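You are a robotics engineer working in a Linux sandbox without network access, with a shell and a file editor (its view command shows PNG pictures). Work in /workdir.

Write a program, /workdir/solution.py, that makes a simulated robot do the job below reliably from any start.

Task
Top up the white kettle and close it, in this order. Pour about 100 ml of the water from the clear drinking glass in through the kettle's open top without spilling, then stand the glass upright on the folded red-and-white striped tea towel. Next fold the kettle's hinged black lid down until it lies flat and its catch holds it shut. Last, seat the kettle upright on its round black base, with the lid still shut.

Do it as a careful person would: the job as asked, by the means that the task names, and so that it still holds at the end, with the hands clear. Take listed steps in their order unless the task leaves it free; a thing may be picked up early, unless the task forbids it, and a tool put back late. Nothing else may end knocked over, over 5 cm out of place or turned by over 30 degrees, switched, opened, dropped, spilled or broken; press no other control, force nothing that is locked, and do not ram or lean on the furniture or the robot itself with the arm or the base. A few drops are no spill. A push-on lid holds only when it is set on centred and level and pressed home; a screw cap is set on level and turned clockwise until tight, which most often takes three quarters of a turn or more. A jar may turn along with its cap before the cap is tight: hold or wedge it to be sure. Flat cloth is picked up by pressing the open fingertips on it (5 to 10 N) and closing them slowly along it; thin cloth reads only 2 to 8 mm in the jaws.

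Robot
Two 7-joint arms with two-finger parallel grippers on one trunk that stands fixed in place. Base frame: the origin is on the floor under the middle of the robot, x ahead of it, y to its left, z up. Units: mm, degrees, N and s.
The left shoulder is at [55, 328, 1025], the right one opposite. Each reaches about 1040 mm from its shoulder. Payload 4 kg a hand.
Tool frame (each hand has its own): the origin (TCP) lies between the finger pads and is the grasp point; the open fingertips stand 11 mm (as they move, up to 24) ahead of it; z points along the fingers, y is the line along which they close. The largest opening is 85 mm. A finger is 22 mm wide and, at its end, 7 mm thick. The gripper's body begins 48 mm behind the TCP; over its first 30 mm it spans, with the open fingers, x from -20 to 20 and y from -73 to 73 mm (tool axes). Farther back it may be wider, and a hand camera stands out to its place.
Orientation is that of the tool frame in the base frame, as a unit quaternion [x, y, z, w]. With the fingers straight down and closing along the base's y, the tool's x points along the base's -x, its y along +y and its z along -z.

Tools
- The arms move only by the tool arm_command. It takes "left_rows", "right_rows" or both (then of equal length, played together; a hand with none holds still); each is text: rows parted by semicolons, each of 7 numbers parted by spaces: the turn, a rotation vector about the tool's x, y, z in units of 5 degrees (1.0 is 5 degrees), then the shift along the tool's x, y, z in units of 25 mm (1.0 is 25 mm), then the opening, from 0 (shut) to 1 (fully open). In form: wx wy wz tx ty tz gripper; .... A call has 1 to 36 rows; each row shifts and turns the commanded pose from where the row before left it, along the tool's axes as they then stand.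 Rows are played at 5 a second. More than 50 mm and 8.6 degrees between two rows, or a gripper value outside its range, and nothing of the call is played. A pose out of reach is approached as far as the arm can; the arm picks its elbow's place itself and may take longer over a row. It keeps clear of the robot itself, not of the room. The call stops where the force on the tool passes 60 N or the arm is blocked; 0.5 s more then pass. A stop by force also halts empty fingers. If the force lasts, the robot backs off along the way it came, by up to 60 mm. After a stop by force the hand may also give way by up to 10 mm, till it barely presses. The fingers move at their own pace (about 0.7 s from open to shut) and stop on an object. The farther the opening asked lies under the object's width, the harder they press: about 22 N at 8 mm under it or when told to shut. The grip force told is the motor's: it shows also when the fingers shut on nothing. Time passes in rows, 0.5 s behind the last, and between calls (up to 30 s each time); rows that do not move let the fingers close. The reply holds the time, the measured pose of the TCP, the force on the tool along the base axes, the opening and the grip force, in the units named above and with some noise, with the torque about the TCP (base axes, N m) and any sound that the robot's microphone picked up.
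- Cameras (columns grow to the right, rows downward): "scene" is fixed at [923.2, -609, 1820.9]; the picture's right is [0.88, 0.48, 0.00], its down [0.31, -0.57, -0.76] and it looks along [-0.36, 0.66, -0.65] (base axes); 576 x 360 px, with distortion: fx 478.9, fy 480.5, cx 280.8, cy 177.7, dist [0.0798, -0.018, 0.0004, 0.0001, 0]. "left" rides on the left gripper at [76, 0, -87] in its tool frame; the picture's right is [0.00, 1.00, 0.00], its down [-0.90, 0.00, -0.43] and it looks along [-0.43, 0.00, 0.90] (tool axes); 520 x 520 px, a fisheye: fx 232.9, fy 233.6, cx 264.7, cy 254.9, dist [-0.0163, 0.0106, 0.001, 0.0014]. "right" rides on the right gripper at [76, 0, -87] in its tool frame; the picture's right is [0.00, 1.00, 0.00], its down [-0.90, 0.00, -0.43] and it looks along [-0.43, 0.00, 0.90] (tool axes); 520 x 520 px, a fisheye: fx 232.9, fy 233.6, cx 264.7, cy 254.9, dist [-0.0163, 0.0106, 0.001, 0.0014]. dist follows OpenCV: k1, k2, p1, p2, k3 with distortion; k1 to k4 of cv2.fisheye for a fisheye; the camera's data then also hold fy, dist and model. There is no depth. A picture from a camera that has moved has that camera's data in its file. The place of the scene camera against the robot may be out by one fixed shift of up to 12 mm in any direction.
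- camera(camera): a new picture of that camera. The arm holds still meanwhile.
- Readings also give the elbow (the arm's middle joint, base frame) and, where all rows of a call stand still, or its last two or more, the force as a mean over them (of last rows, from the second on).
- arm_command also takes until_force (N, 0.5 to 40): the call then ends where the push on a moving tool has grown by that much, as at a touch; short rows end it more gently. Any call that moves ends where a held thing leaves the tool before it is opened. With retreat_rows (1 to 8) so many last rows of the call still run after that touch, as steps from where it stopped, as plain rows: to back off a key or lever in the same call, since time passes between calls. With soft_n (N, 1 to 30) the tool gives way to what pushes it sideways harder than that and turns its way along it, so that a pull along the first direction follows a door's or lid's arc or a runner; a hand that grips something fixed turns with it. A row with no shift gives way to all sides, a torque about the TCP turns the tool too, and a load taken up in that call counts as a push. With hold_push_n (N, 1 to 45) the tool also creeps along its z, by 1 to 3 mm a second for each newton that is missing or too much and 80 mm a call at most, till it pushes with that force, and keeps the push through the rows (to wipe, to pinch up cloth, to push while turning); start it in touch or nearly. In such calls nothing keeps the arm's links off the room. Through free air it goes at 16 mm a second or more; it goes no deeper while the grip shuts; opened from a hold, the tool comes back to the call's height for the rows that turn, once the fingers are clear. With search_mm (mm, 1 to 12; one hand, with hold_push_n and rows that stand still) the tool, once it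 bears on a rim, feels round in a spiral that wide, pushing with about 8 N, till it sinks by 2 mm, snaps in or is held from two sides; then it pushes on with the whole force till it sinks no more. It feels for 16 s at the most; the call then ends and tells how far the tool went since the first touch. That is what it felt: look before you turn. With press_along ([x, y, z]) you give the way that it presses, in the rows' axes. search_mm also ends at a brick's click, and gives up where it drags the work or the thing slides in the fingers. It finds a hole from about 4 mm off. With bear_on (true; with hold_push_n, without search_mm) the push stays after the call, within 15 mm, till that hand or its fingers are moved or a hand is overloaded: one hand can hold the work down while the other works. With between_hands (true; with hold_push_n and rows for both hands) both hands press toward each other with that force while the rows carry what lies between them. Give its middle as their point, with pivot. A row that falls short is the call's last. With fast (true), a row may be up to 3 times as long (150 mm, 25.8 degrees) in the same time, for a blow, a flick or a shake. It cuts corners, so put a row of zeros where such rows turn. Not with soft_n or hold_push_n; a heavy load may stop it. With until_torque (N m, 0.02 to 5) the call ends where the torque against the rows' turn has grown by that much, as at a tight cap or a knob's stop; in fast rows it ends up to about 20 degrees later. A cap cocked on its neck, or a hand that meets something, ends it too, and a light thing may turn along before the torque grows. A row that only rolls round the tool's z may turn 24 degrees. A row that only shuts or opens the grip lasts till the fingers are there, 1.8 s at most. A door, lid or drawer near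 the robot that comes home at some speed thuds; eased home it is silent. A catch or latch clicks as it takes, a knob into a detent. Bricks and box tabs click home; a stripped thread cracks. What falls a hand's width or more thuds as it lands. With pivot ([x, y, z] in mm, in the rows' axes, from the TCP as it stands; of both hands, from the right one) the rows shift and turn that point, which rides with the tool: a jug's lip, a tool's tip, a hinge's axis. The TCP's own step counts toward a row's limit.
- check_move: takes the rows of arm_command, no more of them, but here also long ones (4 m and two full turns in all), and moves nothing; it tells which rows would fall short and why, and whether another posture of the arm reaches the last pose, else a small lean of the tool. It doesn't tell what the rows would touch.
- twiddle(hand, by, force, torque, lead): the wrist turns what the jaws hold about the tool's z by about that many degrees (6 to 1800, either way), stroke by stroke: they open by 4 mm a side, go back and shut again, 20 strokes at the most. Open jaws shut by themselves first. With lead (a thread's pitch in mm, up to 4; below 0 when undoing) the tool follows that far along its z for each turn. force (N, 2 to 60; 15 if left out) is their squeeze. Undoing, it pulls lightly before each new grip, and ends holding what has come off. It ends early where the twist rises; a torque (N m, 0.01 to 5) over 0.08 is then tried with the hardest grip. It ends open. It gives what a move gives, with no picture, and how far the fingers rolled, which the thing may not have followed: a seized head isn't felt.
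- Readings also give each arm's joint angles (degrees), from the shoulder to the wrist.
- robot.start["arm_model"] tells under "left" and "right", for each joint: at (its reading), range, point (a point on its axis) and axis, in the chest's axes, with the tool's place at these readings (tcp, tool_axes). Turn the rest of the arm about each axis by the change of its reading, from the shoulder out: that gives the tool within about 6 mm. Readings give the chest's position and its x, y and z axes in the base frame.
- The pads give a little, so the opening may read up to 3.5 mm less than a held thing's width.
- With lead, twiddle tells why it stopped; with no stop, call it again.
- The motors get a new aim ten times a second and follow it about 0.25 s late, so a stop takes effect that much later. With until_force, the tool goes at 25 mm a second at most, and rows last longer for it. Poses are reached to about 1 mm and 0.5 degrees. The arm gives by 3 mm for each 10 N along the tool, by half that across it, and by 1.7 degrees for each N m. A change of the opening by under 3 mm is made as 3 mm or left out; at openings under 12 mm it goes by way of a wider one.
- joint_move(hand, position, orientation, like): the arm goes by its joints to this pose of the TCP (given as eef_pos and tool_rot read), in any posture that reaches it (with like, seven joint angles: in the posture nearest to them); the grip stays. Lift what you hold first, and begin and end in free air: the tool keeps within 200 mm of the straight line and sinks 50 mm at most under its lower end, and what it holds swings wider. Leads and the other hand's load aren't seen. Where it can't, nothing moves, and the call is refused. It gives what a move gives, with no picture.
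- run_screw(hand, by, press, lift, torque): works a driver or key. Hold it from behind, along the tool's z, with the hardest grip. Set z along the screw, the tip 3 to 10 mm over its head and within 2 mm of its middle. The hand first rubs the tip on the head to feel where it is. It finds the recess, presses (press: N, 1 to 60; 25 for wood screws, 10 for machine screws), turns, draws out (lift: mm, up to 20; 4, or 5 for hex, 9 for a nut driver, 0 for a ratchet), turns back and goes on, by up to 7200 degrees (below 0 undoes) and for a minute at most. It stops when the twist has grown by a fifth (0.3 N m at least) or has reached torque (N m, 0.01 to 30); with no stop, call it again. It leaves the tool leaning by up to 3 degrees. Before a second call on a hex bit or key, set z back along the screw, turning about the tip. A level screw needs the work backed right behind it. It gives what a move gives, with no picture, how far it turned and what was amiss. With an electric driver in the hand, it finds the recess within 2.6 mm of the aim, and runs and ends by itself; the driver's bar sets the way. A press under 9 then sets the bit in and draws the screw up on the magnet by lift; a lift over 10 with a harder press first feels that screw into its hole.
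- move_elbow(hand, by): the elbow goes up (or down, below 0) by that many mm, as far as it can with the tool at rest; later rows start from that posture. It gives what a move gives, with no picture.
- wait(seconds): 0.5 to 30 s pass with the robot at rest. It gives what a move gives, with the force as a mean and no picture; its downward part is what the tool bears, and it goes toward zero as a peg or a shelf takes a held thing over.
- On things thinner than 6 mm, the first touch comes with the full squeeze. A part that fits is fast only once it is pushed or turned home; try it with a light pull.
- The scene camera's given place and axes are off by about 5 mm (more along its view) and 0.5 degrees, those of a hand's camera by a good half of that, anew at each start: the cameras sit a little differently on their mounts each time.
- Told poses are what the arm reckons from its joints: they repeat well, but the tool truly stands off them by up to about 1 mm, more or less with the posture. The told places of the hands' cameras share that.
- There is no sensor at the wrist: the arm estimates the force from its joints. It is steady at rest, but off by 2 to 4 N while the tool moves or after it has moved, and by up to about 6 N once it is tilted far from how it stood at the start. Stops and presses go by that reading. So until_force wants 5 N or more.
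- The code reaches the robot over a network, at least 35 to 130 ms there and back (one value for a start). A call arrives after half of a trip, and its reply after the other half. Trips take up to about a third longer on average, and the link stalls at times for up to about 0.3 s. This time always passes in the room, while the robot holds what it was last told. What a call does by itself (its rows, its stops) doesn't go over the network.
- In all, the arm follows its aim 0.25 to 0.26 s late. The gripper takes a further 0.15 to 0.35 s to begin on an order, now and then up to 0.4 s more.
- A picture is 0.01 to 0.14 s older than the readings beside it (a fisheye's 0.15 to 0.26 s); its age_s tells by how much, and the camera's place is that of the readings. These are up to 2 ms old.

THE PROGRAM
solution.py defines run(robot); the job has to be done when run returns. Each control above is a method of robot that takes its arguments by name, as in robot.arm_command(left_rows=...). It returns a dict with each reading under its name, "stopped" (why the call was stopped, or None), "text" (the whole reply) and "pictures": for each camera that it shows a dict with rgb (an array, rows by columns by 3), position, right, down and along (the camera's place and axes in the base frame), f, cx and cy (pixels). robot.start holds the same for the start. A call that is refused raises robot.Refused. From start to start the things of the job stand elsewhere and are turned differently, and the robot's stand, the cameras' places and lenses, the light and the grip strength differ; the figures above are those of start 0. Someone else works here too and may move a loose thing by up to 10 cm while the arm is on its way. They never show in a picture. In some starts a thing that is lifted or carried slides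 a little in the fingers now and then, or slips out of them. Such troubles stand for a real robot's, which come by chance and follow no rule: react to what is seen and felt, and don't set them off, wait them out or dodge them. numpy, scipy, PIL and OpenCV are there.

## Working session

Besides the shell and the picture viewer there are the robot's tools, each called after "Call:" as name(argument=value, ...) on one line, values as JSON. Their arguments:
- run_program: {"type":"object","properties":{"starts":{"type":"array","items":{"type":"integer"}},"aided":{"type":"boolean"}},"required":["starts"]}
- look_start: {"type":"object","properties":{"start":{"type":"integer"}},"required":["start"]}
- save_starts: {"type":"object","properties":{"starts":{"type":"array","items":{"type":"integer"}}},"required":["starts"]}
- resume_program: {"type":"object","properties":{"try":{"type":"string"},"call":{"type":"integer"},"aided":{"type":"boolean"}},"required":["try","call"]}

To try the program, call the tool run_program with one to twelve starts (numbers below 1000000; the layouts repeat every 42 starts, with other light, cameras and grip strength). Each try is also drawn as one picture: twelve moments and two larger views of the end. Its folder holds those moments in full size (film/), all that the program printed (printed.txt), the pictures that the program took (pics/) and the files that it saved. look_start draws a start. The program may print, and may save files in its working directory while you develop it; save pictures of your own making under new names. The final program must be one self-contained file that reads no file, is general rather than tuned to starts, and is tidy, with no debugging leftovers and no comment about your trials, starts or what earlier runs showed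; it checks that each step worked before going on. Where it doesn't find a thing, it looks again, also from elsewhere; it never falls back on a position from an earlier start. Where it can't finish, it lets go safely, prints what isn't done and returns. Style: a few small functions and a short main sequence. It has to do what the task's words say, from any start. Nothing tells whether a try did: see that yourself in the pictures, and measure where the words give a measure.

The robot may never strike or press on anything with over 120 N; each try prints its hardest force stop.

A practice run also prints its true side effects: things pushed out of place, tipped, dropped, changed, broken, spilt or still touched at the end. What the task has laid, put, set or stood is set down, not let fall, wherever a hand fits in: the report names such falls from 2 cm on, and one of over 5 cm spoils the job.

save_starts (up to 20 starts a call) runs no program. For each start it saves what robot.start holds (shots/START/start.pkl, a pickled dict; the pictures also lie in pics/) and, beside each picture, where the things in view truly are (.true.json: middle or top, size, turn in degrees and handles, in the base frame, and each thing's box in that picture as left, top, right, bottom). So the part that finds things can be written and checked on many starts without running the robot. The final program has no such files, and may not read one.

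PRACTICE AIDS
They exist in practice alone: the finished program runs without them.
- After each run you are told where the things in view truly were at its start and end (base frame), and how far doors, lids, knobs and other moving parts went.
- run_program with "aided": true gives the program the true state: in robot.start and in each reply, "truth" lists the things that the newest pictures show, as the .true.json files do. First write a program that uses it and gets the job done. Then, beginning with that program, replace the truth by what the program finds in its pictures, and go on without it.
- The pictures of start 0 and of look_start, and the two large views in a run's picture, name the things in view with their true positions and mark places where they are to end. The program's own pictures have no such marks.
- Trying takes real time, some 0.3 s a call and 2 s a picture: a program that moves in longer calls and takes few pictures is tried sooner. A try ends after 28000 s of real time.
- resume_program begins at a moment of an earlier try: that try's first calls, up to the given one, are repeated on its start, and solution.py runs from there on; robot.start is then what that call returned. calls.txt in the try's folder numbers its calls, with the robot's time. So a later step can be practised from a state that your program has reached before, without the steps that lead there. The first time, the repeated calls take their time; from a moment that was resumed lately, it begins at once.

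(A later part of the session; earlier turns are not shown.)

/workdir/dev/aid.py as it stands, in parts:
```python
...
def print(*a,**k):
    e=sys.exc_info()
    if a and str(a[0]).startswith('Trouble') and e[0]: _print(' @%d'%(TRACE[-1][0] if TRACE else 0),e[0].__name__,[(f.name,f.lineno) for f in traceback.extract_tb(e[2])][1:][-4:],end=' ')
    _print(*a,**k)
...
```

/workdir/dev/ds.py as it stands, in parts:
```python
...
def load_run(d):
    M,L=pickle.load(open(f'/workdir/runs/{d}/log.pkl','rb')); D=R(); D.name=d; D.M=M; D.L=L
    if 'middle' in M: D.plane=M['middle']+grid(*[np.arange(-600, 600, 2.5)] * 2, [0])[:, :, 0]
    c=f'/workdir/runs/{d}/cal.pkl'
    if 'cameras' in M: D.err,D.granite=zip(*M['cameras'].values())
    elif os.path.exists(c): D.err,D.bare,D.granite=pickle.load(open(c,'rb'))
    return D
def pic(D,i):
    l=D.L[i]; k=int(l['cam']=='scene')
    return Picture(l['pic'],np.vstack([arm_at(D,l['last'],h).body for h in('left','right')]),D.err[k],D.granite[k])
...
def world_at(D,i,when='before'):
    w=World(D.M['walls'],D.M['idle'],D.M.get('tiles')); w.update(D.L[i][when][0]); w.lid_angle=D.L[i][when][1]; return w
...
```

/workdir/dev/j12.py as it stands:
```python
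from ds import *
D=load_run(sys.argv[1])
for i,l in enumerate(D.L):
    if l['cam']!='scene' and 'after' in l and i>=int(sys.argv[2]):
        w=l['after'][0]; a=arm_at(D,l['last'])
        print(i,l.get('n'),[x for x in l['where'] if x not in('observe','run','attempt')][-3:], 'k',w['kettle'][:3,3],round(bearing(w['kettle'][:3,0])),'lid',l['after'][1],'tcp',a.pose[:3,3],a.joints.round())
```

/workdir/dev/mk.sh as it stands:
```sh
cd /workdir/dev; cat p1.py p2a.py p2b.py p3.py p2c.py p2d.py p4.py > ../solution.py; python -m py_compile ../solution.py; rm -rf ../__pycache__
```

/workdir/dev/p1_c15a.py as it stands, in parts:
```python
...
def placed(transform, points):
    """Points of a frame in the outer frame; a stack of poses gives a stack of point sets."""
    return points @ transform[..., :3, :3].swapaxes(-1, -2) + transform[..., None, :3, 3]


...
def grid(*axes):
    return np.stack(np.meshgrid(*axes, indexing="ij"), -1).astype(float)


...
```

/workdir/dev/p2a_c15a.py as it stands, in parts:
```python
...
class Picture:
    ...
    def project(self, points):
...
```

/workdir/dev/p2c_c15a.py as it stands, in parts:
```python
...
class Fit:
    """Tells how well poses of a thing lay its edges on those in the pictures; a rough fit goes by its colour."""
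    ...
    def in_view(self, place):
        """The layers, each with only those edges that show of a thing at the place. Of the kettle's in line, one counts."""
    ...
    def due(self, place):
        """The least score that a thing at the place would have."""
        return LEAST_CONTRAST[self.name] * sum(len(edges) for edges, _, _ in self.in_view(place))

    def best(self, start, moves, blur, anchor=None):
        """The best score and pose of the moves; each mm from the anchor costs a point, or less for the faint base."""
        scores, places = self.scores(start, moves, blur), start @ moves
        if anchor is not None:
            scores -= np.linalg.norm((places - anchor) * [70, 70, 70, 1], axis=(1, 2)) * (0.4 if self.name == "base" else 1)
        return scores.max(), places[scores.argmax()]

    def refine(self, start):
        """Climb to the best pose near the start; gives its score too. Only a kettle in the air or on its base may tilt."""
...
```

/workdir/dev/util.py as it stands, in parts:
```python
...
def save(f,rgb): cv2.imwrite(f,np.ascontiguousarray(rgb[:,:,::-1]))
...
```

Call:
run_program(starts=[33606,33638,33608,33634,33637,33639,33640,33602,33609,33610,33615,33623])

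```text
start 33606: the program ran to its end; ended at 423 s after 309 calls; force stops 0; side effects: none; picture: runs/087_start33606/film.png
truly, at the start (base frame, mm): drinking glass middle [578.0, -30.0, 956.0], turned 70.0 degrees; kettle middle [781.0, 143.0, 1008.0], turned 2.0 degrees; folded tea towel middle [705.0, 362.0, 918.0], turned 129.0 degrees; kettle lid middle [803.0, 144.0, 1166.0], turned to 81.8 degrees (shut 0.0, open 82.0); kettle base top [926.0, 457.0, 927.0], turned -180.0 degrees
truly, at the end (base frame, mm): drinking glass middle [703.0, 363.0, 973.0], turned 80.0 degrees; kettle middle [931.0, 431.0, 1024.0], turned -79.0 degrees; folded tea towel middle [705.0, 362.0, 918.0], turned 129.0 degrees; kettle lid middle [927.0, 458.0, 1125.0], turned to -0.0 degrees (shut 0.0, open 82.0); kettle base top [926.0, 457.0, 927.0], turned -180.0 degrees; kettle switch middle [841.0, 389.0, 948.0], turned to 0.0 degrees (shut 0.0, open 14.0); kettle base middle [926.0, 457.0, 921.0], turned -90.0 degrees; kettle base cord middle [1051.0, 301.0, 951.0]; top kitchen unit drawer middle [725.0, 249.0, 787.0], slid to 0.0 (shut 0.0, open 475.0); kettle base plug middle [1088.0, 190.0, 1080.0], turned -90.0 degrees; empty condensed milk tin middle [1030.0, 80.0, 951.0], turned -180.0 degrees
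truly, parts that move: kettle lid turns from 0 (shut) to 82 (open) degrees: 81.8 at the start, -0 to 82 on the way, -0 at the end; kettle switch turns from 0 (shut) to 14 (open) degrees: 0 at the start, 0 to 0 on the way, 0 at the end; top kitchen unit drawer slides from 0 (shut) to 475 (open) mm: 0 at the start, 0 to 0 on the way, 0 at the end; second kitchen unit drawer slides from 0 (shut) to 475 (open) mm: 0 at the start, 0 to 0 on the way, 0 at the end; tap spout turns from 0 (shut) to 60 (open) degrees: 0 at the start, 0 to 0 on the way, 0 at the end
l w2About 104 ml were poured.
 [215 click] REFUSED it found no way there; nothing moved [  54.6   55.5   76.2   75.6 -114.9    8.1  110.9]All done.
 cpu54

start 33638: the program ran to its end; ended at 414 s after 286 calls; force stops 0; side effects: none; picture: runs/087_start33638/film.png
truly, at the start (base frame, mm): drinking glass middle [902.0, -114.0, 956.0], turned -77.0 degrees; kettle middle [856.0, 117.0, 1008.0], turned -2.0 degrees; folded tea towel middle [598.0, 216.0, 918.0], turned -31.0 degrees; kettle lid middle [878.0, 117.0, 1166.0], turned to 81.8 degrees (shut 0.0, open 82.0); kettle base top [818.0, 327.0, 927.0], turned -177.0 degrees
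truly, at the end (base frame, mm): drinking glass middle [598.0, 214.0, 973.0], turned -44.0 degrees; kettle middle [796.0, 352.0, 1024.0], turned 132.0 degrees; folded tea towel middle [598.0, 216.0, 918.0], turned -31.0 degrees; kettle lid middle [815.0, 331.0, 1125.0], turned to -0.0 degrees (shut 0.0, open 82.0); kettle base top [818.0, 327.0, 927.0], turned -177.0 degrees; kettle base middle [818.0, 327.0, 921.0], turned -87.0 degrees; top kitchen unit drawer middle [725.0, 199.0, 787.0], slid to 0.0 (shut 0.0, open 475.0); kettle base cord middle [1001.0, 206.0, 948.0]; kettle base plug middle [1088.0, 140.0, 1080.0], turned -90.0 degrees; empty condensed milk tin middle [1030.0, 30.0, 951.0], turned -180.0 degrees; washing-up liquid cap middle [1008.0, -69.0, 1091.0], turned -90.0 degrees; bottle of washing-up liquid middle [1008.0, -69.0, 1002.0], turned -90.0 degrees; second kitchen unit drawer middle [725.0, 199.0, 642.0], slid to 0.0 (shut 0.0, open 475.0)
truly, parts that move: kettle lid turns from 0 (shut) to 82 (open) degrees: 81.8 at the start, -0 to 81.9 on the way, -0 at the end; kettle switch turns from 0 (shut) to 14 (open) degrees: 0 at the start, 0 to 0 on the way, 0 at the end; top kitchen unit drawer slides from 0 (shut) to 475 (open) mm: 0 at the start, 0 to 0 on the way, 0 at the end; tap spout turns from 0 (shut) to 60 (open) degrees: 0 at the start, 0 to 0 on the way, 0 at the end; tap lever turns from 0 (shut) to 40 (open) degrees: -0 at the start, -0 to -0 on the way, -0 at the end; second kitchen unit drawer slides from 0 (shut) to 475 (open) mm: 0 at the start, 0 to 0 on the way, 0 at the end
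l w2About 96 ml were poured.
 [202 click]All done.
 cpu47

start 33608: the program ran to its end; ended at 492 s after 343 calls; force stops 0; side effects: none; picture: runs/087_start33608/film.png
truly, at the start (base frame, mm): drinking glass middle [676.0, 146.0, 956.0], turned -49.0 degrees; kettle middle [893.0, 94.0, 1008.0], turned 7.0 degrees; folded tea towel middle [625.0, 324.0, 918.0], turned 100.0 degrees; kettle lid middle [915.0, 97.0, 1166.0], turned to 81.8 degrees (shut 0.0, open 82.0)
truly, at the end (base frame, mm): drinking glass middle [623.0, 324.0, 973.0], turned -49.0 degrees; kettle middle [964.0, 335.0, 1027.0], turned 125.0 degrees; folded tea towel middle [625.0, 324.0, 918.0], turned 100.0 degrees; kettle lid middle [973.0, 312.0, 1129.0], turned to -0.0 degrees (shut 0.0, open 82.0); kettle base middle [985.0, 313.0, 921.0], turned -16.0 degrees; kettle base cord middle [1065.0, 258.0, 960.0]; kettle base plug middle [1138.0, 140.0, 1080.0], turned -90.0 degrees; top kitchen unit drawer middle [775.0, 199.0, 787.0], slid to 0.0 (shut 0.0, open 475.0); empty condensed milk tin middle [1080.0, 30.0, 951.0], turned -180.0 degrees; washing-up liquid cap middle [1058.0, -69.0, 1091.0], turned -90.0 degrees; bottle of washing-up liquid middle [1058.0, -69.0, 1002.0], turned -90.0 degrees; second kitchen unit drawer middle [775.0, 199.0, 642.0], slid to 0.0 (shut 0.0, open 475.0)
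truly, parts that move: kettle lid turns from 0 (shut) to 82 (open) degrees: 81.8 at the start, -0 to 81.9 on the way, -0 at the end; kettle switch turns from 0 (shut) to 14 (open) degrees: 0 at the start, 0 to 0 on the way, 0 at the end; top kitchen unit drawer slides from 0 (shut) to 475 (open) mm: 0 at the start, 0 to 0 on the way, 0 at the end; second kitchen unit drawer slides from 0 (shut) to 475 (open) mm: 0 at the start, 0 to 0 on the way, 0 at the end
l w2About 99 ml were poured.
 [243 click]All done.
 cpu61

start 33634: the program ran to its end; ended at 397 s after 272 calls; force stops 0; side effects: none; picture: runs/087_start33634/film.png
truly, at the start (base frame, mm): drinking glass middle [631.0, 44.0, 956.0], turned 105.0 degrees; kettle middle [832.0, -9.0, 1008.0], turned 123.0 degrees; folded tea towel middle [614.0, 380.0, 918.0], turned 158.0 degrees; kettle lid middle [819.0, 9.0, 1166.0], turned to 81.8 degrees (shut 0.0, open 82.0); kettle base top [952.0, 325.0, 927.0], turned 34.0 degrees
truly, at the end (base frame, mm): drinking glass middle [609.0, 378.0, 973.0], turned 141.0 degrees; kettle middle [933.0, 351.0, 1024.0], turned 127.0 degrees; folded tea towel middle [614.0, 380.0, 918.0], turned 158.0 degrees; kettle lid middle [949.0, 328.0, 1125.0], turned to -0.0 degrees (shut 0.0, open 82.0); kettle base cord middle [962.0, 213.0, 978.0]; kettle base middle [953.0, 325.0, 921.0], turned 124.0 degrees; kettle base plug middle [1088.0, 140.0, 1080.0], turned -90.0 degrees; top kitchen unit drawer middle [725.0, 199.0, 787.0], slid to 0.0 (shut 0.0, open 475.0); empty condensed milk tin middle [1030.0, 30.0, 951.0], turned -180.0 degrees; washing-up liquid cap middle [1008.0, -69.0, 1091.0], turned -90.0 degrees; bottle of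 washing-up liquid middle [1008.0, -69.0, 1002.0], turned -90.0 degrees; second kitchen unit drawer middle [725.0, 199.0, 642.0], slid to 0.0 (shut 0.0, open 475.0)
truly, parts that move: kettle lid turns from 0 (shut) to 82 (open) degrees: 81.8 at the start, -0 to 81.9 on the way, -0 at the end; kettle switch turns from 0 (shut) to 14 (open) degrees: 0 at the start, 0 to 0 on the way, 0 at the end; top kitchen unit drawer slides from 0 (shut) to 475 (open) mm: 0 at the start, 0 to 0 on the way, 0 at the end; second kitchen unit drawer slides from 0 (shut) to 475 (open) mm: 0 at the start, 0 to 0 on the way, 0 at the end; tap spout turns from 0 (shut) to 60 (open) degrees: 0 at the start, 0 to 0 on the way, 0 at the end
l w2About 100 ml were poured.
 [185 click]All done.
 cpu45

start 33637: the program ran to its end; ended at 349 s after 249 calls; force stops 0; side effects: none; picture: runs/087_start33637/film.png
truly, at the start (base frame, mm): drinking glass middle [524.0, -38.0, 956.0], turned 149.0 degrees; kettle middle [804.0, -37.0, 1008.0], turned -173.0 degrees; folded tea towel middle [627.0, 389.0, 918.0], turned 137.0 degrees; kettle lid middle [782.0, -40.0, 1166.0], turned to 81.8 degrees (shut 0.0, open 82.0); kettle base top [903.0, 405.0, 927.0], turned -168.0 degrees
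truly, at the end (base frame, mm): drinking glass middle [625.0, 386.0, 973.0], turned -100.0 degrees; kettle middle [895.0, 375.0, 1024.0], turned -108.0 degrees; folded tea towel middle [627.0, 389.0, 918.0], turned 137.0 degrees; kettle lid middle [904.0, 402.0, 1125.0], turned to -0.0 degrees (shut 0.0, open 82.0); kettle base top [903.0, 405.0, 927.0], turned -169.0 degrees; kettle switch middle [796.0, 382.0, 948.0], turned to 0.0 degrees (shut 0.0, open 14.0); kettle base middle [903.0, 405.0, 921.0], turned -79.0 degrees; kettle base cord middle [1043.0, 277.0, 945.0]; top kitchen unit drawer middle [725.0, 249.0, 787.0], slid to 0.0 (shut 0.0, open 475.0); kettle base plug middle [1088.0, 190.0, 1080.0], turned -90.0 degrees; empty condensed milk tin middle [1030.0, 80.0, 951.0], turned -180.0 degrees; washing-up liquid cap middle [1008.0, -19.0, 1091.0], turned -90.0 degrees; bottle of washing-up liquid middle [1008.0, -19.0, 1002.0], turned -90.0 degrees; second kitchen unit drawer middle [725.0, 249.0, 642.0], slid to 0.0 (shut 0.0, open 475.0)
truly, parts that move: kettle lid turns from 0 (shut) to 82 (open) degrees: 81.8 at the start, -0 to 81.9 on the way, -0 at the end; kettle switch turns from 0 (shut) to 14 (open) degrees: 0 at the start, 0 to 0 on the way, 0 at the end; top kitchen unit drawer slides from 0 (shut) to 475 (open) mm: 0 at the start, 0 to 0 on the way, 0 at the end; second kitchen unit drawer slides from 0 (shut) to 475 (open) mm: 0 at the start, 0 to 0 on the way, 0 at the end; tap spout turns from 0 (shut) to 60 (open) degrees: 0 at the start, 0 to 0 on the way, 0 at the end; tap lever turns from 0 (shut) to 40 (open) degrees: -0 at the start, -0 to -0 on the way, -0 at the end
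l w2About 99 ml were poured.
 [171 click]All done.
 cpu49

start 33639: the program ran to its end; ended at 438 s after 302 calls; force stops 0; side effects: none; picture: runs/087_start33639/film.png
truly, at the start (base frame, mm): drinking glass middle [535.0, -100.0, 956.0], turned 31.0 degrees; kettle middle [760.0, 28.0, 1008.0], turned -4.0 degrees; folded tea towel middle [695.0, 361.0, 918.0], turned 104.0 degrees; kettle lid middle [782.0, 27.0, 1166.0], turned to 81.8 degrees (shut 0.0, open 82.0); kettle base top [928.0, 339.0, 927.0], turned -180.0 degrees
truly, at the end (base frame, mm): drinking glass middle [695.0, 366.0, 973.0], turned 50.0 degrees; kettle middle [926.0, 310.0, 1024.0], turned -96.0 degrees; folded tea towel middle [695.0, 361.0, 918.0], turned 104.0 degrees; kettle lid middle [930.0, 338.0, 1125.0], turned to -0.0 degrees (shut 0.0, open 82.0); kettle switch middle [827.0, 297.0, 948.0], turned to 0.0 degrees (shut 0.0, open 14.0); kettle base middle [928.0, 339.0, 921.0], turned -90.0 degrees; kettle base cord middle [1052.0, 198.0, 942.0]; top kitchen unit drawer middle [725.0, 199.0, 787.0], slid to 0.0 (shut 0.0, open 475.0); kettle base plug middle [1088.0, 140.0, 1080.0], turned -90.0 degrees; empty condensed milk tin middle [1030.0, 30.0, 951.0], turned -180.0 degrees; washing-up liquid cap middle [1008.0, -69.0, 1091.0], turned -90.0 degrees; bottle of washing-up liquid middle [1008.0, -69.0, 1002.0], turned -90.0 degrees
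truly, parts that move: kettle lid turns from 0 (shut) to 82 (open) degrees: 81.8 at the start, -0 to 81.9 on the way, -0 at the end; kettle switch turns from 0 (shut) to 14 (open) degrees: 0 at the start, 0 to 0 on the way, 0 at the end; top kitchen unit drawer slides from 0 (shut) to 475 (open) mm: 0 at the start, 0 to 0 on the way, 0 at the end; second kitchen unit drawer slides from 0 (shut) to 475 (open) mm: 0 at the start, 0 to 0 on the way, 0 at the end; tap spout turns from 0 (shut) to 60 (open) degrees: 0 at the start, 0 to 0 on the way, 0 at the end
l w2 UNSEEN8 glAbout 100 ml were poured.
 [210 click]All done.
 cpu52

start 33640: the program ran to its end; ended at 371 s after 262 calls; force stops 0; side effects: none; picture: runs/087_start33640/film.png
truly, at the start (base frame, mm): drinking glass middle [653.0, 95.0, 956.0], turned -63.0 degrees; kettle middle [863.0, 25.0, 1008.0], turned -86.0 degrees; folded tea towel middle [581.0, 317.0, 918.0], turned -84.0 degrees; kettle lid middle [865.0, 3.0, 1166.0], turned to 81.8 degrees (shut 0.0, open 82.0); kettle base top [804.0, 339.0, 927.0], turned 174.0 degrees
truly, at the end (base frame, mm): drinking glass middle [582.0, 319.0, 973.0], turned -63.0 degrees; kettle middle [802.0, 304.0, 1024.0], turned -95.0 degrees; folded tea towel middle [581.0, 317.0, 918.0], turned -84.0 degrees; kettle lid middle [805.0, 332.0, 1125.0], turned to -0.0 degrees (shut 0.0, open 82.0); kettle base top [804.0, 339.0, 927.0], turned 174.0 degrees; kettle switch middle [704.0, 289.0, 948.0], turned to 0.0 degrees (shut 0.0, open 14.0); kettle base middle [804.0, 339.0, 921.0], turned -96.0 degrees; top kitchen unit drawer middle [725.0, 199.0, 787.0], slid to 0.0 (shut 0.0, open 475.0); kettle base cord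 middle [990.0, 207.0, 951.0]; kettle base plug middle [1088.0, 140.0, 1080.0], turned -90.0 degrees; second kitchen unit drawer middle [725.0, 199.0, 642.0], slid to 0.0 (shut 0.0, open 475.0)
truly, parts that move: kettle lid turns from 0 (shut) to 82 (open) degrees: 81.8 at the start, -0 to 82 on the way, -0 at the end; kettle switch turns from 0 (shut) to 14 (open) degrees: 0 at the start, 0 to 0 on the way, 0 at the end; top kitchen unit drawer slides from 0 (shut) to 475 (open) mm: 0 at the start, 0 to 0 on the way, 0 at the end; second kitchen unit drawer slides from 0 (shut) to 475 (open) mm: 0 at the start, 0 to 0 on the way, 0 at the end; tap spout turns from 0 (shut) to 60 (open) degrees: 0 at the start, 0 to 0 on the way, 0 at the end
l w2About 101 ml were poured.
 [162 click]All done.
 cpu50

start 33602: the program ran to its end; ended at 407 s after 294 calls; force stops 0; side effects: none; picture: runs/087_start33602/film.png
truly, at the start (base frame, mm): drinking glass middle [715.0, 531.0, 956.0], turned -93.0 degrees; kettle middle [395.0, 530.0, 1008.0], turned -100.0 degrees; folded tea towel middle [156.0, 651.0, 918.0], turned -43.0 degrees; kettle lid middle [392.0, 509.0, 1166.0], turned to 81.8 degrees (shut 0.0, open 82.0); kettle base top [343.0, 811.0, 927.0], turned -138.0 degrees; kettle switch middle [296.0, 524.0, 932.0], turned to 0.0 degrees (shut 0.0, open 14.0); top kitchen unit drawer middle [408.0, 618.0, 787.0], slid to 0.0 (shut 0.0, open 475.0)
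truly, at the end (base frame, mm): drinking glass middle [159.0, 657.0, 973.0], turned -39.0 degrees; kettle middle [370.0, 808.0, 1024.0], turned -3.0 degrees; folded tea towel middle [156.0, 651.0, 918.0], turned -43.0 degrees; kettle lid middle [342.0, 810.0, 1125.0], turned to -0.0 degrees (shut 0.0, open 82.0); kettle switch middle [388.0, 710.0, 948.0], turned to 0.0 degrees (shut 0.0, open 14.0); kettle base middle [343.0, 811.0, 921.0], turned -48.0 degrees; top kitchen unit drawer middle [408.0, 618.0, 787.0], slid to 0.0 (shut 0.0, open 475.0); kettle base cord middle [570.0, 837.0, 958.0]; kettle base plug middle [705.0, 833.0, 1080.0], turned -45.0 degrees; empty condensed milk tin middle [742.0, 714.0, 951.0], turned -135.0 degrees; second kitchen unit drawer middle [408.0, 618.0, 642.0], slid to 0.0 (shut 0.0, open 475.0)
truly, parts that move: kettle lid turns from 0 (shut) to 82 (open) degrees: 81.8 at the start, -0 to 82 on the way, -0 at the end; kettle switch turns from 0 (shut) to 14 (open) degrees: 0 at the start, 0 to 0 on the way, 0 at the end; top kitchen unit drawer slides from 0 (shut) to 475 (open) mm: 0 at the start, 0 to 0 on the way, 0 at the end; tap spout turns from 0 (shut) to 60 (open) degrees: 0 at the start, 0 to 0 on the way, 0 at the end; tap lever turns from 0 (shut) to 40 (open) degrees: -0 at the start, -0 to -0 on the way, -0 at the end; second kitchen unit drawer slides from 0 (shut) to 475 (open) mm: 0 at the start, 0 to 0 on the way, 0 at the end
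l w2 MOVED20 ti 38About 98 ml were poured.
 UNSEEN48 to UNSEEN52 to MOVED56 ti 38 [221 click]All done.
 cpu67

start 33609: the program ran to its end; ended at 412 s after 285 calls; force stops 0; side effects: none; picture: runs/087_start33609/film.png
truly, at the start (base frame, mm): drinking glass middle [673.0, -64.0, 956.0], turned 83.0 degrees; kettle middle [679.0, 100.0, 1008.0], turned -168.0 degrees; folded tea towel middle [612.0, 430.0, 918.0], turned -6.0 degrees; kettle lid middle [658.0, 95.0, 1166.0], turned to 81.8 degrees (shut 0.0, open 82.0); kettle base top [913.0, 342.0, 927.0], turned 4.0 degrees; kettle switch middle [636.0, 189.0, 932.0], turned to 0.0 degrees (shut 0.0, open 14.0)
truly, at the end (base frame, mm): drinking glass middle [611.0, 430.0, 973.0], turned 140.0 degrees; kettle middle [909.0, 362.0, 1027.0], turned 124.0 degrees; folded tea towel middle [612.0, 430.0, 918.0], turned -6.0 degrees; kettle lid middle [925.0, 344.0, 1128.0], turned to -0.0 degrees (shut 0.0, open 82.0); kettle base cord middle [964.0, 262.0, 958.0]; kettle base middle [924.0, 333.0, 921.0], turned 102.0 degrees; kettle base plug middle [1088.0, 190.0, 1080.0], turned -90.0 degrees; top kitchen unit drawer middle [725.0, 249.0, 787.0], slid to 0.0 (shut 0.0, open 475.0); empty condensed milk tin middle [1030.0, 80.0, 951.0], turned -180.0 degrees; washing-up liquid cap middle [1008.0, -19.0, 1091.0], turned -90.0 degrees; bottle of washing-up liquid middle [1008.0, -19.0, 1002.0], turned -90.0 degrees; second kitchen unit drawer middle [725.0, 249.0, 642.0], slid to 0.0 (shut 0.0, open 475.0)
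truly, parts that move: kettle lid turns from 0 (shut) to 82 (open) degrees: 81.8 at the start, -0 to 81.9 on the way, -0 at the end; kettle switch turns from 0 (shut) to 14 (open) degrees: 0 at the start, 0 to 0 on the way, 0 at the end; top kitchen unit drawer slides from 0 (shut) to 475 (open) mm: 0 at the start, 0 to 0 on the way, 0 at the end; second kitchen unit drawer slides from 0 (shut) to 475 (open) mm: 0 at the start, 0 to 0 on the way, 0 at the end
l w2About 100 ml were poured.
 [198 click]All done.
 cpu53

start 33610: the program ran to its end; ended at 341 s after 220 calls; force stops 0; side effects: none; picture: runs/087_start33610/film.png
truly, at the start (base frame, mm): drinking glass middle [453.0, -473.0, 956.0], turned 138.0 degrees; kettle middle [638.0, -555.0, 1008.0], turned -147.0 degrees; folded tea towel middle [593.0, -257.0, 918.0], turned 89.0 degrees; kettle lid middle [620.0, -567.0, 1166.0], turned to 81.8 degrees (shut 0.0, open 82.0); kettle base top [903.0, -444.0, 927.0], turned -46.0 degrees; kettle switch middle [566.0, -487.0, 932.0], turned to 0.0 degrees (shut 0.0, open 14.0); top kitchen unit drawer middle [653.0, -372.0, 787.0], slid to 0.0 (shut 0.0, open 475.0)
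truly, at the end (base frame, mm): drinking glass middle [591.0, -255.0, 973.0], turned 46.0 degrees; kettle middle [880.0, -474.0, 1029.0], turned -146.0 degrees; folded tea towel middle [593.0, -257.0, 918.0], turned 89.0 degrees; kettle lid middle [908.0, -459.0, 1128.0], turned to -0.0 degrees (shut 0.0, open 82.0); kettle base top [898.0, -456.0, 927.0], turned -42.0 degrees; kettle switch middle [802.0, -408.0, 956.0], turned to 0.0 degrees (shut 0.0, open 14.0); kettle base middle [898.0, -456.0, 921.0], turned 48.0 degrees; kettle base cord middle [852.0, -533.0, 958.0]; kettle base plug middle [868.0, -670.0, 1080.0], turned -135.0 degrees; top kitchen unit drawer middle [653.0, -372.0, 787.0], slid to 0.0 (shut 0.0, open 475.0); empty condensed milk tin middle [750.0, -707.0, 951.0], turned 135.0 degrees; washing-up liquid cap middle [664.0, -762.0, 1091.0], turned -135.0 degrees
truly, parts that move: kettle lid turns from 0 (shut) to 82 (open) degrees: 81.8 at the start, -0 to 81.8 on the way, -0 at the end; kettle switch turns from 0 (shut) to 14 (open) degrees: 0 at the start, 0 to 0 on the way, 0 at the end; top kitchen unit drawer slides from 0 (shut) to 475 (open) mm: 0 at the start, 0 to 0 on the way, 0 at the end; tap spout turns from 0 (shut) to 60 (open) degrees: 0 at the start, 0 to 0 on the way, 0 at the end; tap lever turns from 0 (shut) to 40 (open) degrees: -0 at the start, -0 to -0 on the way, -0 at the end; second kitchen unit drawer slides from 0 (shut) to 475 (open) mm: 0 at the start, 0 to 0 on the way, 0 at the end
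r w2About 99 ml were poured.
 [148 click]All done.
 cpu57

start 33615: the program ran to its end; ended at 310 s after 206 calls; force stops 0; side effects: none; picture: runs/087_start33615/film.png
truly, at the start (base frame, mm): drinking glass middle [432.0, 472.0, 956.0], turned -49.0 degrees; kettle middle [620.0, 570.0, 1008.0], turned -45.0 degrees; folded tea towel middle [300.0, 601.0, 918.0], turned 142.0 degrees; kettle lid middle [636.0, 555.0, 1166.0], turned to 81.8 degrees (shut 0.0, open 82.0); kettle base top [392.0, 832.0, 927.0], turned 132.0 degrees; kettle switch middle [569.0, 484.0, 932.0], turned to 0.0 degrees (shut 0.0, open 14.0); top kitchen unit drawer middle [408.0, 618.0, 787.0], slid to 0.0 (shut 0.0, open 475.0)
truly, at the end (base frame, mm): drinking glass middle [298.0, 598.0, 973.0], turned -29.0 degrees; kettle middle [415.0, 814.0, 1024.0], turned -36.0 degrees; folded tea towel middle [300.0, 601.0, 918.0], turned 142.0 degrees; kettle lid middle [392.0, 831.0, 1125.0], turned to -0.0 degrees (shut 0.0, open 82.0); kettle switch middle [378.0, 721.0, 948.0], turned to 0.0 degrees (shut 0.0, open 14.0); kettle base middle [392.0, 832.0, 921.0], turned -138.0 degrees; kettle base cord middle [573.0, 772.0, 971.0]; top kitchen unit drawer middle [408.0, 618.0, 787.0], slid to 0.0 (shut 0.0, open 475.0); kettle base plug middle [705.0, 833.0, 1080.0], turned -45.0 degrees; empty condensed milk tin middle [742.0, 714.0, 951.0], turned -135.0 degrees; second kitchen unit drawer middle [408.0, 618.0, 642.0], slid to 0.0 (shut 0.0, open 475.0)
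truly, parts that move: kettle lid turns from 0 (shut) to 82 (open) degrees: 81.8 at the start, -0 to 81.8 on the way, -0 at the end; kettle switch turns from 0 (shut) to 14 (open) degrees: 0 at the start, 0 to 0 on the way, 0 at the end; top kitchen unit drawer slides from 0 (shut) to 475 (open) mm: 0 at the start, 0 to 0 on the way, 0 at the end; second kitchen unit drawer slides from 0 (shut) to 475 (open) mm: 0 at the start, 0 to 0 on the way, 0 at the end; tap spout turns from 0 (shut) to 60 (open) degrees: 0 at the start, 0 to 0 on the way, 0 at the end; tap lever turns from 0 (shut) to 40 (open) degrees: -0 at the start, -0 to -0 on the way, -0 at the end
l w2About 99 ml were poured.
 [139 click]All done.
 cpu49

start 33623: the program ran to its end; ended at 314 s after 234 calls; force stops 0; side effects: none; picture: runs/087_start33623/film.png
truly, at the start (base frame, mm): drinking glass middle [521.0, 12.0, 956.0], turned 36.0 degrees; kettle middle [738.0, 5.0, 1008.0], turned -177.0 degrees; folded tea towel middle [702.0, 329.0, 918.0], turned 0.0 degrees; kettle lid middle [716.0, 3.0, 1166.0], turned to 81.8 degrees (shut 0.0, open 82.0); kettle base top [913.0, 256.0, 927.0], turned -89.0 degrees
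truly, at the end (base frame, mm): drinking glass middle [703.0, 329.0, 973.0], turned 94.0 degrees; kettle middle [907.0, 225.0, 1024.0], turned -107.0 degrees; folded tea towel middle [702.0, 329.0, 918.0], turned 0.0 degrees; kettle lid middle [916.0, 252.0, 1125.0], turned to -0.0 degrees (shut 0.0, open 82.0); kettle switch middle [808.0, 231.0, 948.0], turned to 0.0 degrees (shut 0.0, open 14.0); kettle base middle [913.0, 256.0, 921.0], turned 1.0 degrees; kettle base cord middle [1016.0, 245.0, 953.0]; top kitchen unit drawer middle [725.0, 199.0, 787.0], slid to 0.0 (shut 0.0, open 475.0); kettle base plug middle [1088.0, 140.0, 1080.0], turned -90.0 degrees; empty condensed milk tin middle [1030.0, 30.0, 951.0], turned -180.0 degrees; washing-up liquid cap middle [1008.0, -69.0, 1091.0], turned -90.0 degrees; bottle of washing-up liquid middle [1008.0, -69.0, 1002.0], turned -90.0 degrees; second kitchen unit drawer middle [725.0, 199.0, 642.0], slid to 0.0 (shut 0.0, open 475.0)
truly, parts that move: kettle lid turns from 0 (shut) to 82 (open) degrees: 81.8 at the start, -0 to 81.9 on the way, -0 at the end; kettle switch turns from 0 (shut) to 14 (open) degrees: 0 at the start, 0 to 0 on the way, 0 at the end; top kitchen unit drawer slides from 0 (shut) to 475 (open) mm: 0 at the start, 0 to 0 on the way, 0 at the end; second kitchen unit drawer slides from 0 (shut) to 475 (open) mm: 0 at the start, 0 to 0 on the way, 0 at the end; tap spout turns from 0 (shut) to 60 (open) degrees: 0 at the start, 0 to 0 on the way, 0 at the end
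l w2About 98 ml were poured.
 [154 click]All done.
 cpu46
```

```bash
cd /workdir/dev; cat > k14.py <<'EOF'
from ds import *
T=[]
for r,i,name in (('087_start33602',48,'towel'),('087_start33602',52,'towel'),('087_start33639',8,'glass'),('084_start25228',8,'glass')):
    D=load_run(r); w=world_at(D,i); ps=[pic(D,i),pic(D,i+1)]
    fit=Fit(ps,w,name); s,pl=fit.refine(w[name]); print(r,i,D.L[i]['where'][-4:],'score',round(s),'due',round(fit.due(pl)),w[name][:3,3],pl[:3,3],[round(Fit([p],w,name).best(pl,np.eye(4)[None],1)[0]) for p in ps],[round(Fit([p],w,name).due(pl)) for p in ps])
    for p in ps:
        im=np.clip(255*(p.data['rgb']/255.)**0.7,0,255).astype(np.uint8); c=p.project(pl[None,:3,3])[0]; h=130 if p.data['model']=='fisheye' else 65; k=195/h
        M=np.array([[k,0,-k*(c[0]-h)],[0,k,-k*(c[1]-h)]]); im=cv2.warpAffine(im,M,(390,390),flags=cv2.INTER_CUBIC)
        for e,pp,_ in fit.in_view(pl):
            if pp is p:
                for q in p.project(placed(pl,e[:,0])): cv2.circle(im,tuple(int(v) for v in M@[*q,1]),1,(0,255,0),-1)
        T.append(im)
util.save('v.png',util.grid(T,4))
EOF
python k14.py; python j12.py 087_start33602 46 | head -6 | cut -c1-150; python j12.py 087_start33639 6 | head -5 | cut -c1-150
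```

```text
087_start33602 48 ['stand_glass', 'approach', 'observe', 'observe'] score 3 due 39 [157.  647.7 910. ] [157.  647.7 910. ] [-11, 14] [28, 11]
087_start33602 52 ['stand_glass', 'approach', 'observe', 'observe'] score 0 due 36 [160.6 656.7 910. ] [160.6 656.7 910. ] [-9, 9] [30, 7]
087_start33639 8 ['take_glass', 'approach', 'observe', 'observe'] score 23 due 41 [533.9 -99.1 910. ] [534.4 -99.1 910. ] [-10, 34] [23, 18]
084_start25228 8 ['take_glass', 'approach', 'observe', 'observe'] score 18 due 35 [602.2 -61.2 910. ] [603.2 -61.2 910. ] [4, 16] [23, 12]
48 182 ['stand_glass', 'approach'] k [400.8 573.4 910. ] -8 lid 82.0 tcp [ 213.7  580.  1049.8] [  -3.   25.    2.  123. -129.  -92.   25.]
50 189 ['stand_glass', 'approach', 'look_for'] k [400.8 573.4 910. ] -8 lid 82.0 tcp [ 333.8  315.5 1040.3] [  63.   38.   29.  105. -149.  -97.   37.
52 196 ['stand_glass', 'approach'] k [400.8 573.4 910. ] -8 lid 82.0 tcp [ 215.5  589.  1047. ] [  -6.   26.   -0.  123. -128.  -92.   25.]
54 204 ['stand_glass'] k [400.8 573.4 910. ] -8 lid 82.0 tcp [211.1 592.7 977.5] [  -5.   36.    1.  126. -127.  -83.   15.]
56 215 ['shut_lid', 'approach'] k [400.4 573.5 910. ] -8 lid 82.0 tcp [ 462.9  346.2 1287.6] [  75.   27.   66.   74. -139.  -96.   91.]
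58 219 ['shut_lid', 'approach'] k [400.8 573.4 910. ] -8 lid 82.0 tcp [ 474.   435.6 1246. ] [  59.   17.   47.   87. -128.  -89.   81.]
6 23 ['take_glass', 'inspect', 'approach'] k [727.9  30.4 910. ] -4 lid 82.0 tcp [ 476.4 -122.4 1099.8] [ 62.  38.   1.  50.  29.  87. -82.]
8 42 ['pour', 'take_glass', 'approach'] k [727.9  30.4 910. ] -4 lid 82.0 tcp [ 452.9 -128.4  957.5] [  78.   56.   -2.   79. -106.  -86.   44.]
10 47 ['take_glass', 'approach', 'look_for'] k [727.9  30.4 910. ] -4 lid 82.0 tcp [ 427.2 -138.6 1109.7] [  77.   33.   -2.   78. -117.  -79.   72.]
12 52 ['pour', 'take_glass', 'approach'] k [727.9  30.4 910. ] -4 lid 82.0 tcp [ 449.3 -114.1  957.6] [ 79.  50.  -0.  94. -98. -78.  36.]
14 59 ['pour', 'take_glass'] k [727.9  30.4 910. ] -4 lid 82.0 tcp [ 527.3 -104.5  996.8] [ 72.  47.   2.  92. -94. -71.  43.]
```

View /workdir/dev/v.png

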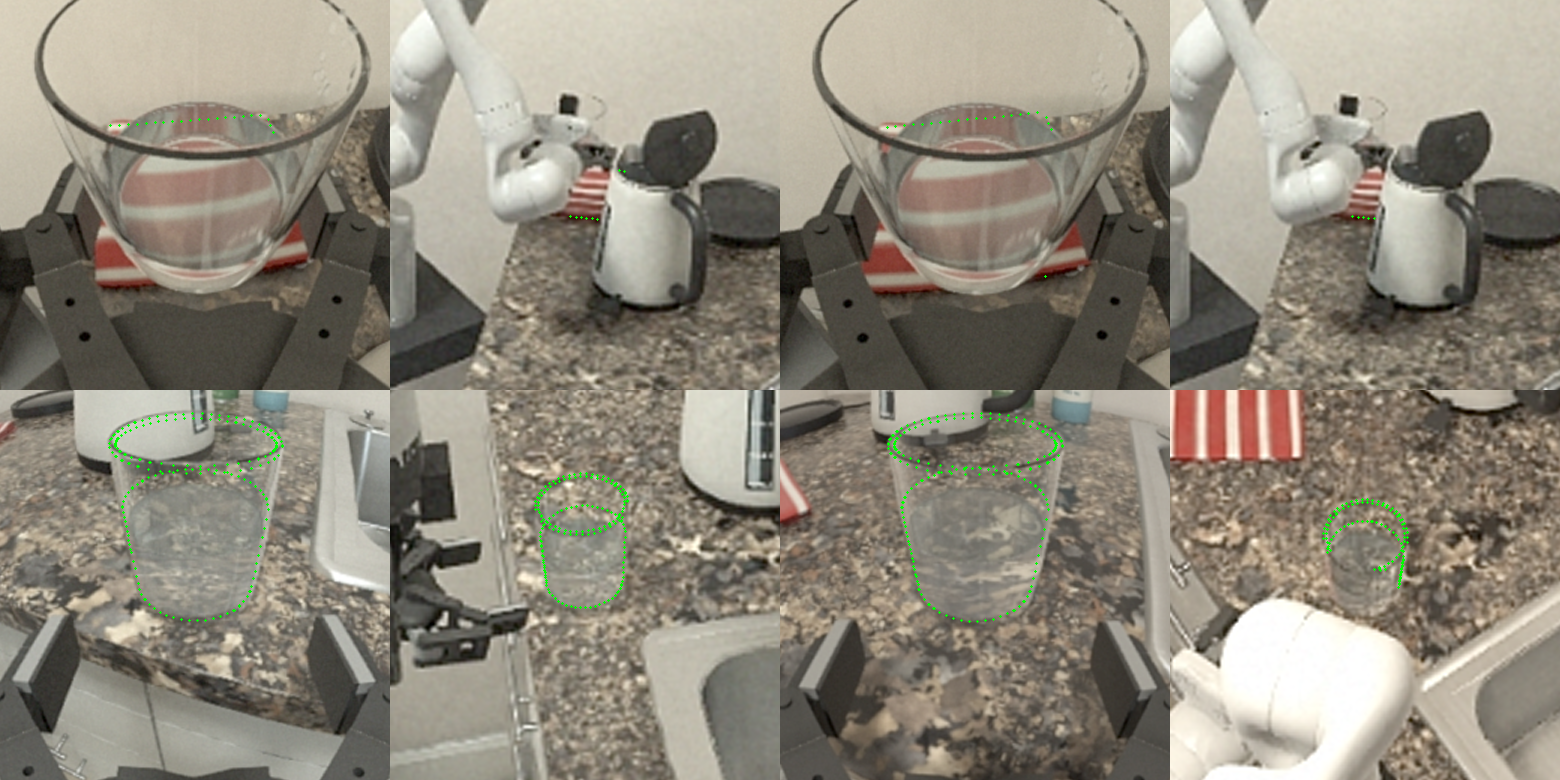

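```bash
cd /workdir/dev; sh mk.sh; cp ../solution.py final_088.py
```

```text
(no output)
```

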